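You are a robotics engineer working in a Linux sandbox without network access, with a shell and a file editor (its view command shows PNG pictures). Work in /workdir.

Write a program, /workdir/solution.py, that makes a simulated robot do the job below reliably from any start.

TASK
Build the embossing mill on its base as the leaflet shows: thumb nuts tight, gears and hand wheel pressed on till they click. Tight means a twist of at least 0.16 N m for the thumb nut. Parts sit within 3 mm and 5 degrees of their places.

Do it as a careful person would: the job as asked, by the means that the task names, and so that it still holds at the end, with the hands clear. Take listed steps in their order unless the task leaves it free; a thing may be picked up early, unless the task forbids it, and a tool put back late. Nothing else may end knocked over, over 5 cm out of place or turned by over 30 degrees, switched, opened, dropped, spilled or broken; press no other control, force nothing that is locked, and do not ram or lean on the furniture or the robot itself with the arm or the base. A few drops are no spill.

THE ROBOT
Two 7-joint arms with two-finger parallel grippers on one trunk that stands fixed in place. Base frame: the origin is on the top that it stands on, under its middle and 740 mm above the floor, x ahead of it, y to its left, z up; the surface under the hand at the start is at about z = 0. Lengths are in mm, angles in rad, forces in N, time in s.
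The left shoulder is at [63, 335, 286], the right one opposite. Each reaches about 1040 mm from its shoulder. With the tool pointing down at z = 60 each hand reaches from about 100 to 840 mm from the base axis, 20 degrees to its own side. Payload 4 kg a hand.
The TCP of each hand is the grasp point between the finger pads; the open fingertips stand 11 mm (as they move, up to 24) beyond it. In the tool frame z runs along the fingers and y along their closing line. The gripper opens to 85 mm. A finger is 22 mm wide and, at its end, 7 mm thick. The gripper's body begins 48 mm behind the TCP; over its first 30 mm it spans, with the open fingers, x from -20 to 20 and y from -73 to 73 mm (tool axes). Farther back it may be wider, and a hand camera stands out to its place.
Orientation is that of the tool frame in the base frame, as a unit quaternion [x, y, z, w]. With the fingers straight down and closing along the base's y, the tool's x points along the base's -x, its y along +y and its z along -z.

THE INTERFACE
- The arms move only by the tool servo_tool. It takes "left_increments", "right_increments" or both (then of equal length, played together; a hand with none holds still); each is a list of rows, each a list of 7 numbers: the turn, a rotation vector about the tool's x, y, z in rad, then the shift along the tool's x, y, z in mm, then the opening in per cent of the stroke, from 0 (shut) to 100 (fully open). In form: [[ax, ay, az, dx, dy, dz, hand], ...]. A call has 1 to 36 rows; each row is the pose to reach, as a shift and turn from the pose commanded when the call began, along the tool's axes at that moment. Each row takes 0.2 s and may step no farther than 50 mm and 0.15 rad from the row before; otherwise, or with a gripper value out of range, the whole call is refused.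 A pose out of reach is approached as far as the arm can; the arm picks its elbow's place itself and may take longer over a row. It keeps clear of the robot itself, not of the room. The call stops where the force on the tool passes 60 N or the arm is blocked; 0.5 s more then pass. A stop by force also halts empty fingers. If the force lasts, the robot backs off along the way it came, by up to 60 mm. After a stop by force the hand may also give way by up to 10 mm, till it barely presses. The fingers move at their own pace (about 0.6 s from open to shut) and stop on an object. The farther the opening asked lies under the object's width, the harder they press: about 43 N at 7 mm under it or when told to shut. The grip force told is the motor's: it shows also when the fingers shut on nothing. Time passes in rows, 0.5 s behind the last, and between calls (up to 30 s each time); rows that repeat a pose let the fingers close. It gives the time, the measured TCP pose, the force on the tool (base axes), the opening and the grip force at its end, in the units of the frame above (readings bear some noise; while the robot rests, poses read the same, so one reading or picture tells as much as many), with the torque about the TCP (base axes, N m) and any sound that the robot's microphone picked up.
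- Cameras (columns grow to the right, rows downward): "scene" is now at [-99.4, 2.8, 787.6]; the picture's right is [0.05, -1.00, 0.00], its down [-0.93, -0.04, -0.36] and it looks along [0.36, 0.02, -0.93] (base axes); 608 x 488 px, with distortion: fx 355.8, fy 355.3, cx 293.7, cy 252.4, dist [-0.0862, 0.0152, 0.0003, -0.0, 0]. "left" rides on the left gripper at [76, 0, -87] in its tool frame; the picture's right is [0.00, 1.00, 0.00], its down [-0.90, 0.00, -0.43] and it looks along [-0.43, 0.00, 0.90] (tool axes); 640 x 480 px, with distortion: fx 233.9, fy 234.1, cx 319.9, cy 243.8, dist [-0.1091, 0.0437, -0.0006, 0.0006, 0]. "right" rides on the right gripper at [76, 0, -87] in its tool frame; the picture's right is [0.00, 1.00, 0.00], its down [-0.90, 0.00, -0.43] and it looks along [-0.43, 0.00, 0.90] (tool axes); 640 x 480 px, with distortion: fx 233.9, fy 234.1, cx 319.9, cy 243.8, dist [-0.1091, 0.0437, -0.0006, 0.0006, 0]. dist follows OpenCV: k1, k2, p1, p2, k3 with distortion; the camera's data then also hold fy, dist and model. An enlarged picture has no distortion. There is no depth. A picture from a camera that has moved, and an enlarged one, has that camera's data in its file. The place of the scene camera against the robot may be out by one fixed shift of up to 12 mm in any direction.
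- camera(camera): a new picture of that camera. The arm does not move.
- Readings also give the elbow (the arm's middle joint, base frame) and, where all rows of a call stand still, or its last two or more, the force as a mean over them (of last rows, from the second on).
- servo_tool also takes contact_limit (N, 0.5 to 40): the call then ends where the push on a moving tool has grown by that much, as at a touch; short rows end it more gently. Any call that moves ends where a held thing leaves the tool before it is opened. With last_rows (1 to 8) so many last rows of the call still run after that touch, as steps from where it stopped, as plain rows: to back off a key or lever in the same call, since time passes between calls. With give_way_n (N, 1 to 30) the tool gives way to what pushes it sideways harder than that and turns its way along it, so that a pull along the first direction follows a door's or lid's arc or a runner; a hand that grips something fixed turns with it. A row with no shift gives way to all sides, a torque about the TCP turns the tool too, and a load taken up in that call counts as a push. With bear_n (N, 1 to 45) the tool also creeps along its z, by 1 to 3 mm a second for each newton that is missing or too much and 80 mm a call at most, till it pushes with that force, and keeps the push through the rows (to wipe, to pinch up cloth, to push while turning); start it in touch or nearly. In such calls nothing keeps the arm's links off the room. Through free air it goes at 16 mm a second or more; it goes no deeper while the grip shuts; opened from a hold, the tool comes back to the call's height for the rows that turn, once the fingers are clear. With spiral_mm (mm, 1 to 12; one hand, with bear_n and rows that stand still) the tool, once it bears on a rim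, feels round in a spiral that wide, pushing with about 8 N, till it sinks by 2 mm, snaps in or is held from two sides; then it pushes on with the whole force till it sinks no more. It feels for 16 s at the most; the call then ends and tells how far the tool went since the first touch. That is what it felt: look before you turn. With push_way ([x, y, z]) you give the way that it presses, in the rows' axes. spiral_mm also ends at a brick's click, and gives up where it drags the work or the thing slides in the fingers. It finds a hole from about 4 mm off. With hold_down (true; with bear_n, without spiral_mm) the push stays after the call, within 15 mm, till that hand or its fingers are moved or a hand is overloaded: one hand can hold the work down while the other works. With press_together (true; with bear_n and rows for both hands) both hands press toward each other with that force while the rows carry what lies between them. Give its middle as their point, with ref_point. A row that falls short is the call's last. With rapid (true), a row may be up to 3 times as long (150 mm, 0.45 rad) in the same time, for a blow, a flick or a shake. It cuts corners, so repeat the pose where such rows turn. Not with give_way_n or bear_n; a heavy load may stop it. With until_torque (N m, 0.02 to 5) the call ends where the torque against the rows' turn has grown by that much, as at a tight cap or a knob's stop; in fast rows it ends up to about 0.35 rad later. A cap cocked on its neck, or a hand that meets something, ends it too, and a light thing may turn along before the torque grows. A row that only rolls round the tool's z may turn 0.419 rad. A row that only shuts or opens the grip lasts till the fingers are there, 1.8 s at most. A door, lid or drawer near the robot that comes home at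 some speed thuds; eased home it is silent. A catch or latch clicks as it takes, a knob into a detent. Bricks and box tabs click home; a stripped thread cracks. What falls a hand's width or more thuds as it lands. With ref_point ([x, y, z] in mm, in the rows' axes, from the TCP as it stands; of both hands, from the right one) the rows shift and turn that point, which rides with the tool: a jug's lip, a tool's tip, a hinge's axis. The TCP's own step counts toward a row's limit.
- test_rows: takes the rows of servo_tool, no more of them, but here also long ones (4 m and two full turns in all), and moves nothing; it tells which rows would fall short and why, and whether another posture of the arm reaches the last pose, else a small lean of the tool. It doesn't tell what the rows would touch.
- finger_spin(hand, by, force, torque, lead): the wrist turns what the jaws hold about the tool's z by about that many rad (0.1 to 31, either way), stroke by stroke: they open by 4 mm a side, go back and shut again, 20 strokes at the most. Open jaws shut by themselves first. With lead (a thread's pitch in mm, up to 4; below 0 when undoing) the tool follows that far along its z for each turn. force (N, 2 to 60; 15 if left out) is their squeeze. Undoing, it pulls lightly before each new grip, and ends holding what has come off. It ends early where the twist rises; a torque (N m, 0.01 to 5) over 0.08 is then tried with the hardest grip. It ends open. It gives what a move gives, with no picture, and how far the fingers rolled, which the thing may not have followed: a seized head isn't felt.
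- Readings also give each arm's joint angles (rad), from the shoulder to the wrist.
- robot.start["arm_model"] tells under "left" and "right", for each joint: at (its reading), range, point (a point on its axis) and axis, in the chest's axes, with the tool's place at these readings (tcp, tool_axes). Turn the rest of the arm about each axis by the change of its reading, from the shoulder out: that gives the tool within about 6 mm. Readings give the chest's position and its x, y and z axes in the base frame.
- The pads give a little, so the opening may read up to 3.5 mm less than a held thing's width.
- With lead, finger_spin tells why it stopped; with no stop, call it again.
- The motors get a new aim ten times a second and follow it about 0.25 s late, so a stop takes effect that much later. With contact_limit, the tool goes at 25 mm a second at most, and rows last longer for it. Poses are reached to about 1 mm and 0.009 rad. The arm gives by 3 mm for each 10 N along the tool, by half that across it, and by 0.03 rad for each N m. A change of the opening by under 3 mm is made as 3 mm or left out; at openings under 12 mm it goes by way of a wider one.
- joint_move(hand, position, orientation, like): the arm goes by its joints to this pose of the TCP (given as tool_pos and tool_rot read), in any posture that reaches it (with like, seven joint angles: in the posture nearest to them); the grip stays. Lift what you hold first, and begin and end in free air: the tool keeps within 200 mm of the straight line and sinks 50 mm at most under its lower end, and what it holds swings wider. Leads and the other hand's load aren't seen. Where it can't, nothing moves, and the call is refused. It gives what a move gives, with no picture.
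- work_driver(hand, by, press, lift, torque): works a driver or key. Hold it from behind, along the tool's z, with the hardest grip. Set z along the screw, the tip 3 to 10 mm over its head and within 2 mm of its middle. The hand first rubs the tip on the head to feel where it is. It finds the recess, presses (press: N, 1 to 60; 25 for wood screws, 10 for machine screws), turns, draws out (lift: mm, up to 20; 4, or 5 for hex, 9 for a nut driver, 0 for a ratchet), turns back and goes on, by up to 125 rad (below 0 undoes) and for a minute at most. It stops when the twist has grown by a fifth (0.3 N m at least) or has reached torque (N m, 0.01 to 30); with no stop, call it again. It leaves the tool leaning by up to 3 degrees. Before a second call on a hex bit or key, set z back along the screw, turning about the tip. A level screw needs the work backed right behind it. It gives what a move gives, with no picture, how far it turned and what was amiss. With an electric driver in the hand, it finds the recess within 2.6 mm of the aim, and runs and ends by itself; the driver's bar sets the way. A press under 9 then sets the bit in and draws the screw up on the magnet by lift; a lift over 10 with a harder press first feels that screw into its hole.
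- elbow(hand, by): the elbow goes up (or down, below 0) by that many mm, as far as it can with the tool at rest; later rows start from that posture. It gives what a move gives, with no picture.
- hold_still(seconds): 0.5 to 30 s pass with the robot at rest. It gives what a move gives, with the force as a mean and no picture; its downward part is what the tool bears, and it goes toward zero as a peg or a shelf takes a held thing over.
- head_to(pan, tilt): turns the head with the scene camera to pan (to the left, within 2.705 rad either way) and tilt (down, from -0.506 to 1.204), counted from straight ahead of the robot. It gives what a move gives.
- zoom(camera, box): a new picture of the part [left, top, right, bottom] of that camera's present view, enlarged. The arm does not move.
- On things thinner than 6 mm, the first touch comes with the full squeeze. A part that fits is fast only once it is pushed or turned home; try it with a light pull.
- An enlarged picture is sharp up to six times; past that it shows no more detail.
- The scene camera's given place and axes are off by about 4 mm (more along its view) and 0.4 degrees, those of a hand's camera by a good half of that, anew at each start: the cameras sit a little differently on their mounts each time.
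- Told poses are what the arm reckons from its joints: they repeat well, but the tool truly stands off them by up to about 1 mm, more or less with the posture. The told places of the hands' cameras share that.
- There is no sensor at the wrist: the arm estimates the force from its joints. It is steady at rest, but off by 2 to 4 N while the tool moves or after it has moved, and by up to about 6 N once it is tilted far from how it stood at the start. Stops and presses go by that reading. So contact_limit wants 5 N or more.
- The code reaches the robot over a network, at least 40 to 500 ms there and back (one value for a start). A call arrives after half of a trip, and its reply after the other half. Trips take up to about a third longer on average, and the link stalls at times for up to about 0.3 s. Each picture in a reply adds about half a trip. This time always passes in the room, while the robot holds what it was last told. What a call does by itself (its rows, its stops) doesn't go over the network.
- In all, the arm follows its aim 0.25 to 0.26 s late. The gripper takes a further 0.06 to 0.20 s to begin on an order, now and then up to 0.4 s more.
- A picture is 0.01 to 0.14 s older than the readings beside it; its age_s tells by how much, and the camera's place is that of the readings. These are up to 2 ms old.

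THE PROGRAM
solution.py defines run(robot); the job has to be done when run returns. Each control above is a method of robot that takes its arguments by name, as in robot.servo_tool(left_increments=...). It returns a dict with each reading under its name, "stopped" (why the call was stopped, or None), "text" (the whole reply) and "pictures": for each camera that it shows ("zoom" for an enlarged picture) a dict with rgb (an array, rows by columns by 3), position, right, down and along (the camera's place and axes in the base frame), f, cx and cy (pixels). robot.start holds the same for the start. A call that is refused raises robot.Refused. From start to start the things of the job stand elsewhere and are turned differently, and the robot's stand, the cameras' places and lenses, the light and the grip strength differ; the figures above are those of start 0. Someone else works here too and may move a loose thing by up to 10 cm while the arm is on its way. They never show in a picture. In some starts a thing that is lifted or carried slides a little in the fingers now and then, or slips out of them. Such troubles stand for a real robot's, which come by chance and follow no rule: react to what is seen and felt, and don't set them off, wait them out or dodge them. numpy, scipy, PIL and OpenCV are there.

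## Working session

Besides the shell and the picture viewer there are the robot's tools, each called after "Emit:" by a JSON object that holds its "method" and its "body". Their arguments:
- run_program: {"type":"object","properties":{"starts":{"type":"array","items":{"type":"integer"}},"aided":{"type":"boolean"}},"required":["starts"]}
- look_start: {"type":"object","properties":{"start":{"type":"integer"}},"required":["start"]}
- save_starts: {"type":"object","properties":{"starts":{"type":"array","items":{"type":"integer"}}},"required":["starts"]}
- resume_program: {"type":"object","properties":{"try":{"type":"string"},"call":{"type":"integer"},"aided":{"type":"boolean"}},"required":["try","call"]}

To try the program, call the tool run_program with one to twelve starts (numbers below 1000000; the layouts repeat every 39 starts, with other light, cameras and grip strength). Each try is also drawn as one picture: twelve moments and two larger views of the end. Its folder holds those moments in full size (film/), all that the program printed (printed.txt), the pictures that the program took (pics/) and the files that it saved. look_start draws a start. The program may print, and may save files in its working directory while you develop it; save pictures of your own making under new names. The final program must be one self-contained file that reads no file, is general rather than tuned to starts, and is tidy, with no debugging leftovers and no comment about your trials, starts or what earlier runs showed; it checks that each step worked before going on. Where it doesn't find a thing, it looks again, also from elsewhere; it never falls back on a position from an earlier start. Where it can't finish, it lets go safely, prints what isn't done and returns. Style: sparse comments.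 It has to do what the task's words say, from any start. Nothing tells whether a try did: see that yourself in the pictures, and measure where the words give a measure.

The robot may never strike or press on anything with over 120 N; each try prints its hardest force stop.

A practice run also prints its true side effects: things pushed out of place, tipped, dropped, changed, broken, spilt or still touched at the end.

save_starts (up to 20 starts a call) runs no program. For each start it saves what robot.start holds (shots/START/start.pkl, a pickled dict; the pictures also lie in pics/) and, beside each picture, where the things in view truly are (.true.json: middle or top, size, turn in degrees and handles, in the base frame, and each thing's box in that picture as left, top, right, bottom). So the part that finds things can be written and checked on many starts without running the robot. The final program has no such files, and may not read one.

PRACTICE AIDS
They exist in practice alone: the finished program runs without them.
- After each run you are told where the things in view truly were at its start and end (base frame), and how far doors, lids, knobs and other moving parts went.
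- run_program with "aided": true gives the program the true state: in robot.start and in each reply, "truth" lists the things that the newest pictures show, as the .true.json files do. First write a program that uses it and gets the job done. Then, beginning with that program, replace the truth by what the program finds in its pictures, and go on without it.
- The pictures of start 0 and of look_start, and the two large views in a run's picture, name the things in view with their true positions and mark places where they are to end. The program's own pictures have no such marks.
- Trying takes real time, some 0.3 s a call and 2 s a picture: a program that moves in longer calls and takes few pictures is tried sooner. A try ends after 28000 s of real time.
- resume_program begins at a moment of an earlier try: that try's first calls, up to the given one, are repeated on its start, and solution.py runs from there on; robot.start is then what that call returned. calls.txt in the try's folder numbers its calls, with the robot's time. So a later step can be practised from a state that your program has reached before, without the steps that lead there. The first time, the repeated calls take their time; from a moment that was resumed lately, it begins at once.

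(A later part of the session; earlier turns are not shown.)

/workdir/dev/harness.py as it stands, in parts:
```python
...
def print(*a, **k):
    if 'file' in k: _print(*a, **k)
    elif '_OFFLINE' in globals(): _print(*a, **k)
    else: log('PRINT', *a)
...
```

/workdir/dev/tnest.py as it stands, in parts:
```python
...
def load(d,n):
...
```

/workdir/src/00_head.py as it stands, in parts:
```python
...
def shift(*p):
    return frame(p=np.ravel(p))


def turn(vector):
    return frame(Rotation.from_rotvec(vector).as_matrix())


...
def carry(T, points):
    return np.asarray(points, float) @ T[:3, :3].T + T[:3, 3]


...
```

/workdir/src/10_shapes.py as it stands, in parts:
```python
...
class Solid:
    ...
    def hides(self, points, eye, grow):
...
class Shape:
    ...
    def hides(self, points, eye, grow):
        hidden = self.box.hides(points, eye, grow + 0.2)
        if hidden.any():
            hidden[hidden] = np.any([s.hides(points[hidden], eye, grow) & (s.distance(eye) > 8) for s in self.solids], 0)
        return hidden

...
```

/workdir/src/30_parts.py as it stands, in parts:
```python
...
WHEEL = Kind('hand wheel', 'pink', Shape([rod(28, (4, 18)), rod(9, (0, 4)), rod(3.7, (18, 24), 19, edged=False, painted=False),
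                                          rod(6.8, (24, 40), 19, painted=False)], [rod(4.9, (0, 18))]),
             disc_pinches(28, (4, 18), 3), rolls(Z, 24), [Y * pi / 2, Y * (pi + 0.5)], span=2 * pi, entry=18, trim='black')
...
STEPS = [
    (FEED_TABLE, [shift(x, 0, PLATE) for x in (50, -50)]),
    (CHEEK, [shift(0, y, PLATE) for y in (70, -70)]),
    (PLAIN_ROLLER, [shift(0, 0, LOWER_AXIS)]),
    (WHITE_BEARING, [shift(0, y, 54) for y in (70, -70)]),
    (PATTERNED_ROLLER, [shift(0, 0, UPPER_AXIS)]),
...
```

View /workdir/view/ends_052.jpg

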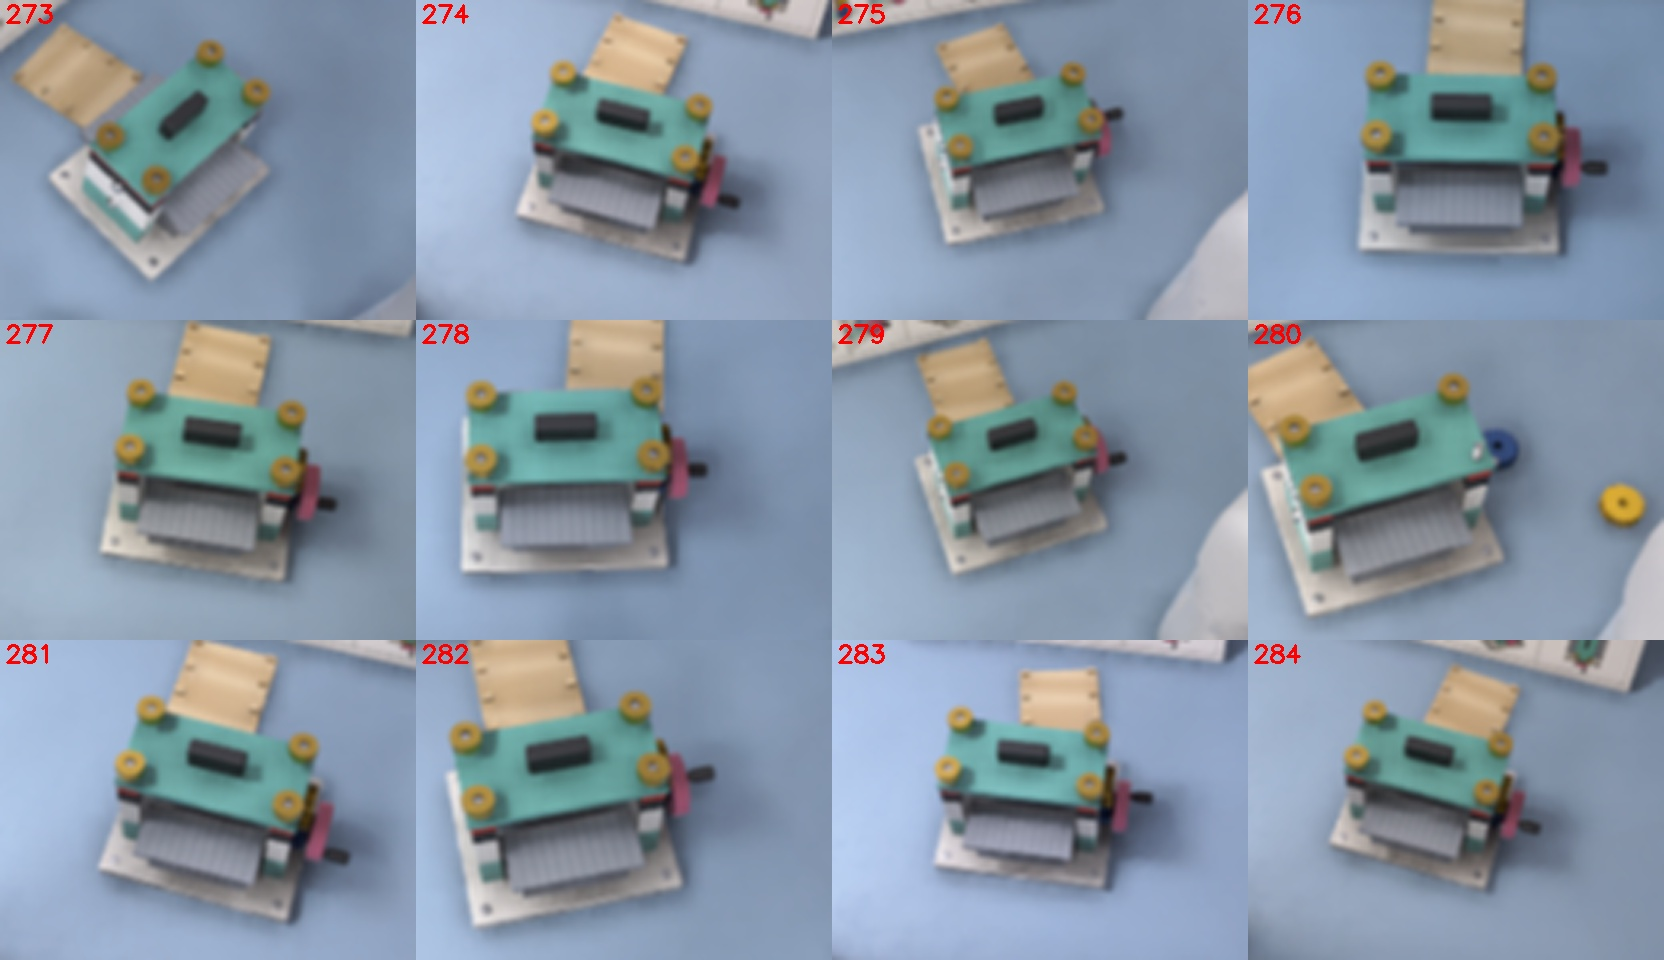

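View /workdir/view/lastzoom_052.jpg

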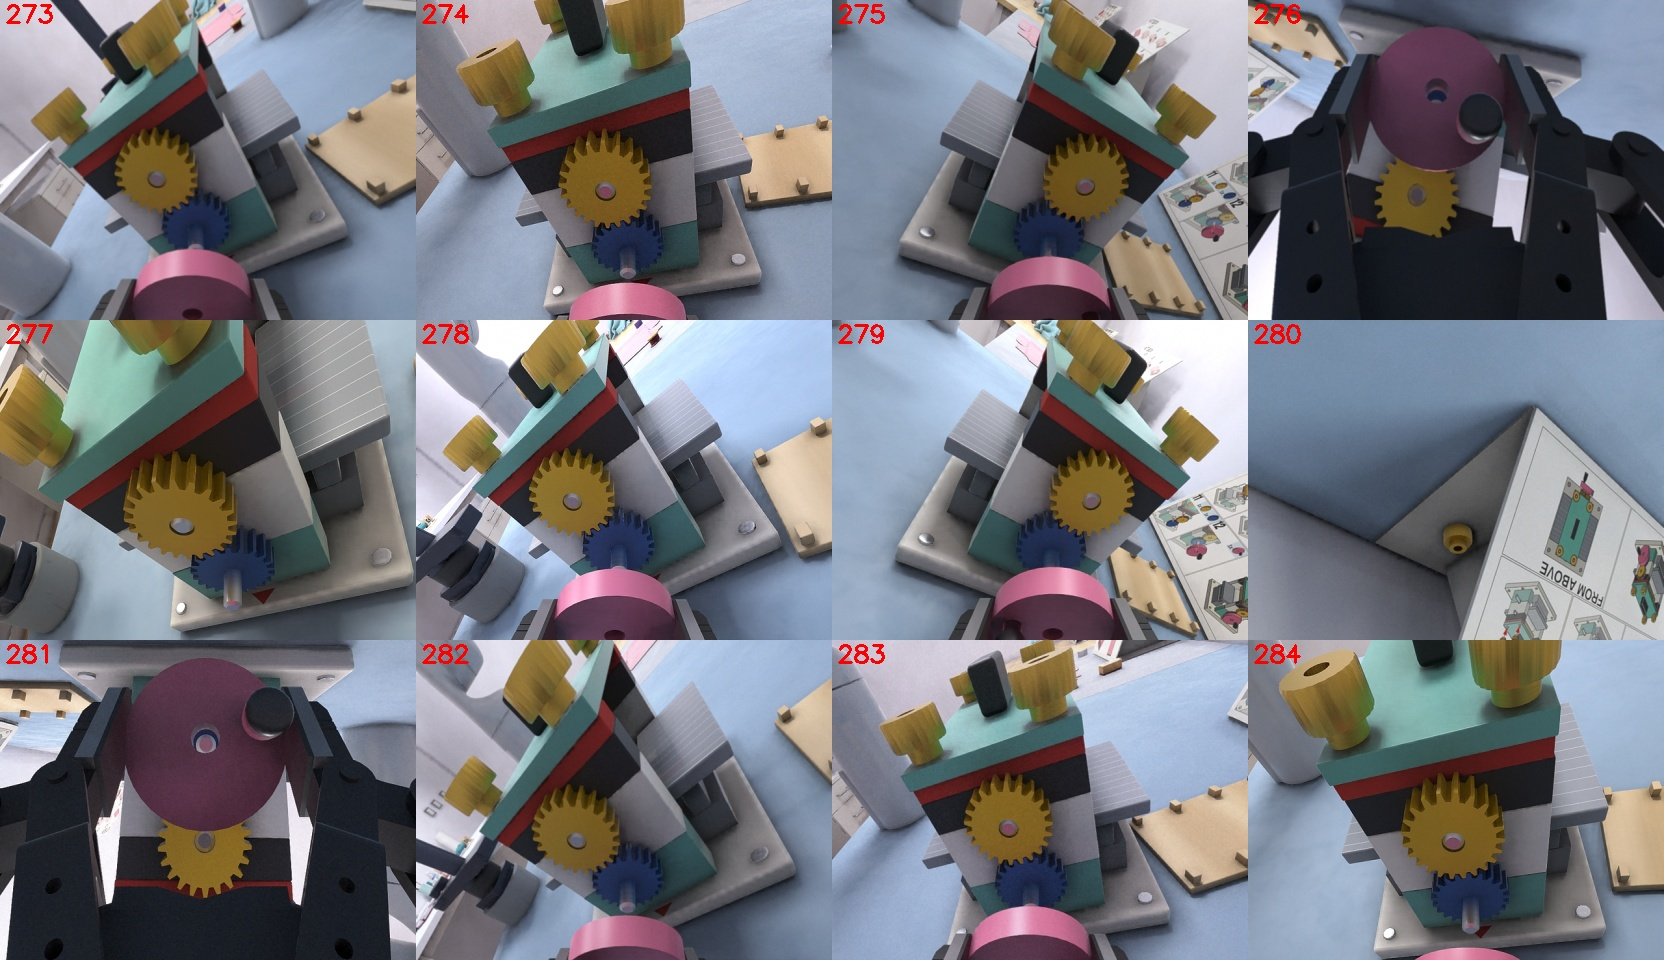

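View /workdir/view/a.jpg

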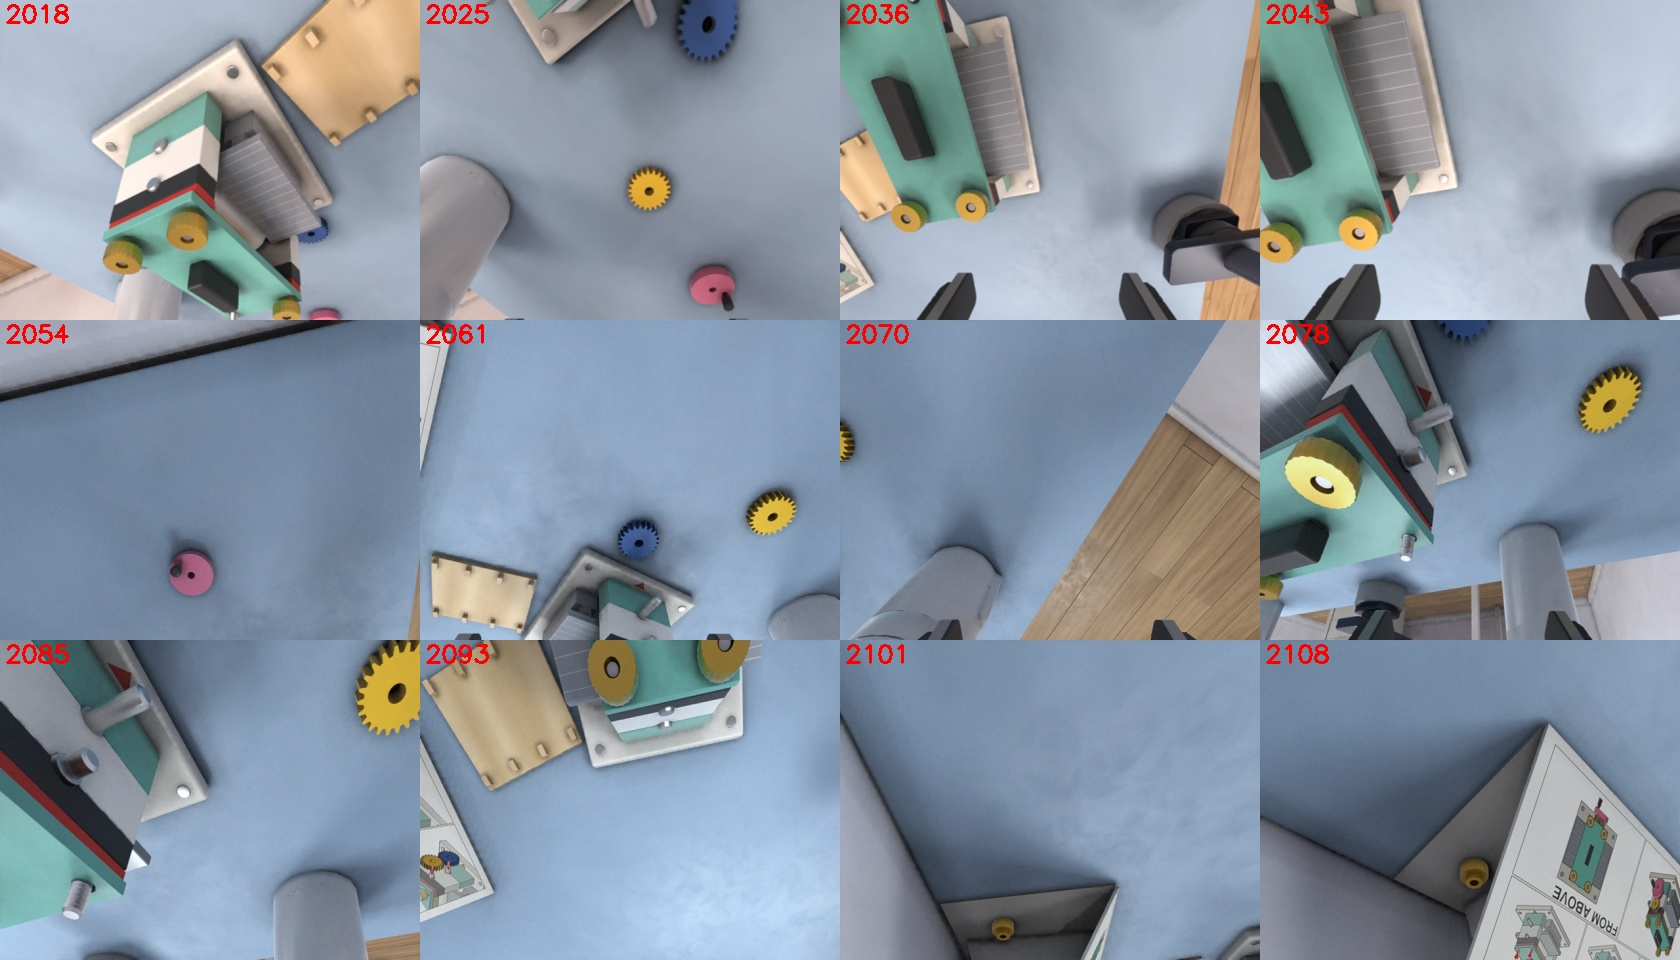

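```bash
cd /workdir && ls runs/052_start273/film; tail -22 runs/052_start273/calls.txt; cat dev/ends.py; OMP_NUM_THREADS=1 python3 - <<'EOF'
import json, glob, cv2, numpy as np, solution as S
j = json.load(open('runs/052_start273/pics/000_scene.json'))
im = cv2.imread(sorted(glob.glob('runs/052_start273/film/*.png'))[-1]); print(im.shape)
mill = S.shift(274.5, -135.5, 0) @ S.turn(S.Z * np.pi / 4)
pose = mill @ dict(S.STEPS)[S.WHEEL][0]
pts = S.carry(pose, S.WHEEL.shape.skin); eye = np.array(j['position'])
hid = np.zeros(len(pts), bool)
for k, seats in S.STEPS[:-1]:
    for s in seats:
        T = np.linalg.inv(mill @ s); hid |= k.shape.hides(S.carry(T, pts), S.carry(T, eye), 0)
print('share of a seated wheel hidden from the head:', hid.mean().round(2))
cv2.imwrite('view/e273.jpg', cv2.resize(im, None, fx=2, fy=2, interpolation=cv2.INTER_CUBIC))
EOF
```

```text
00_0s.png
01_36s.png
02_111s.png
03_157s.png
04_224s.png
05_360s.png
06_505s.png
07_874s.png
08_1037s.png
09_1223s.png
10_1634s.png
11_1820s.png
595 1787.7 s servo_tool
596 1788.8 s servo_tool
597 1788.9 s zoom
598 1791.8 s servo_tool
599 1793.7 s servo_tool
600 1795.1 s servo_tool
601 1795.1 s zoom
602 1795.7 s zoom
603 1797.0 s servo_tool
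604 1799.0 s servo_tool
605 1799.9 s servo_tool
606 1800.8 s servo_tool
607 1802.8 s servo_tool
608 1803.9 s servo_tool
609 1806.2 s servo_tool
610 1807.4 s servo_tool
611 1808.5 s servo_tool
612 1811.0 s servo_tool
613 1812.5 s servo_tool
614 1816.5 s servo_tool
615 1818.8 s servo_tool
616 1820.1 s servo_tool
import sys,glob,re,numpy as np,cv2
run=sys.argv[1]; A=[];B=[]
for d in sorted(glob.glob(f'runs/{run}_start*')):
    s=d.split('start')[1]
    im=cv2.imread(sorted(glob.glob(d+'/film/*'))[-1])
    hsv=cv2.cvtColor(im,cv2.COLOR_BGR2HSV); m=((hsv[...,0]>70)&(hsv[...,0]<95)&(hsv[...,1]>60)).astype(np.float32)
    m=cv2.blur(m,(25,25)); y,x=np.unravel_index(m.argmax(),m.shape)
    c=cv2.resize(cv2.getRectSubPix(im,(130,100),(float(x+8),float(y+12))),(416,320),interpolation=cv2.INTER_CUBIC)
    cv2.putText(c,s,(5,22),0,0.8,(0,0,255),2); A.append(c)
    z=sorted(glob.glob(d+'/pics/*_zoom.png'),key=lambda f:int(re.search(r'(\d+)_zoom',f)[1]))[-1]
    c=cv2.resize(cv2.imread(z),(416,320),interpolation=cv2.INTER_AREA); cv2.putText(c,s,(5,22),0,0.8,(0,0,255),2); B.append(c)
for n,L in (('ends',A),('lastzoom',B)):
    L+= [0*L[0]]*(-len(L)%4)
    cv2.imwrite(f'view/{n}_{run}.jpg',np.vstack([np.hstack(L[i:i+4]) for i in range(0,len(L),4)]))
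(400, 640, 3)
share of a seated wheel hidden from the head: 0.99
```

View /workdir/view/e273.jpg

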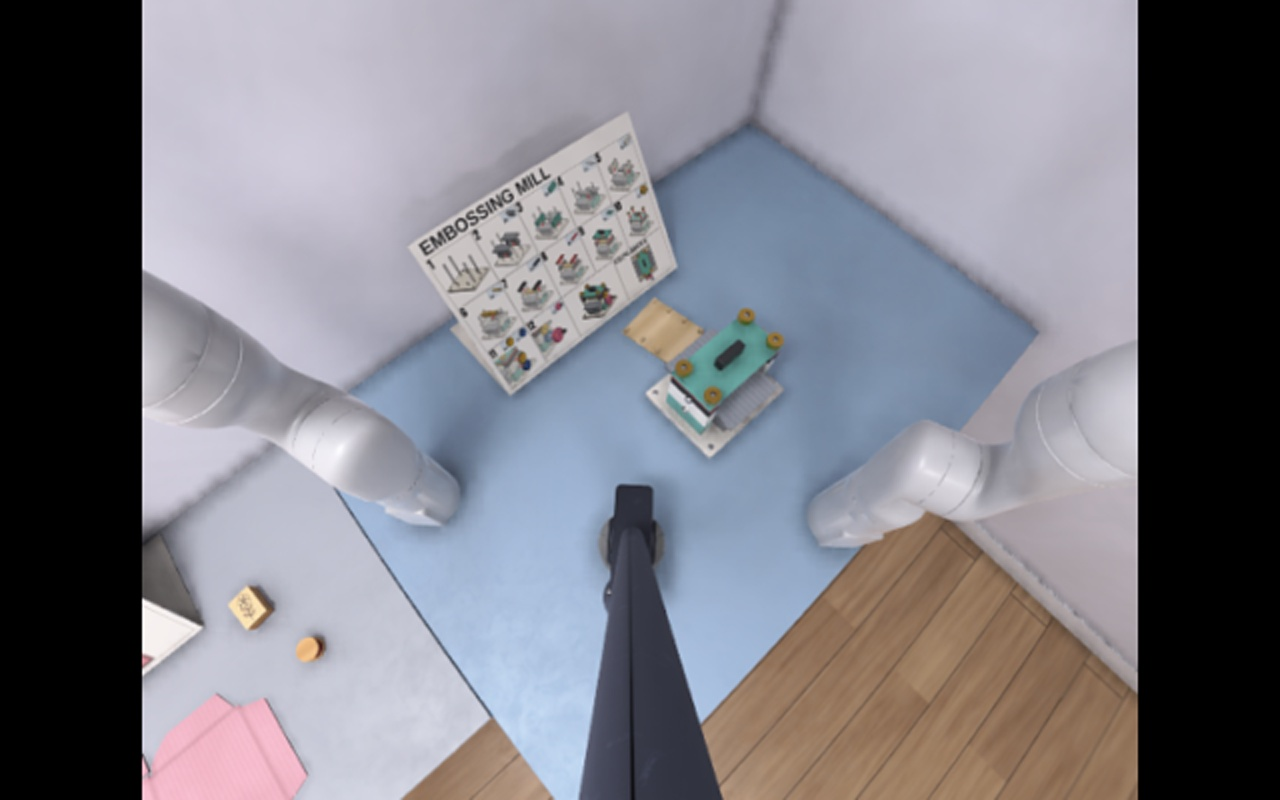

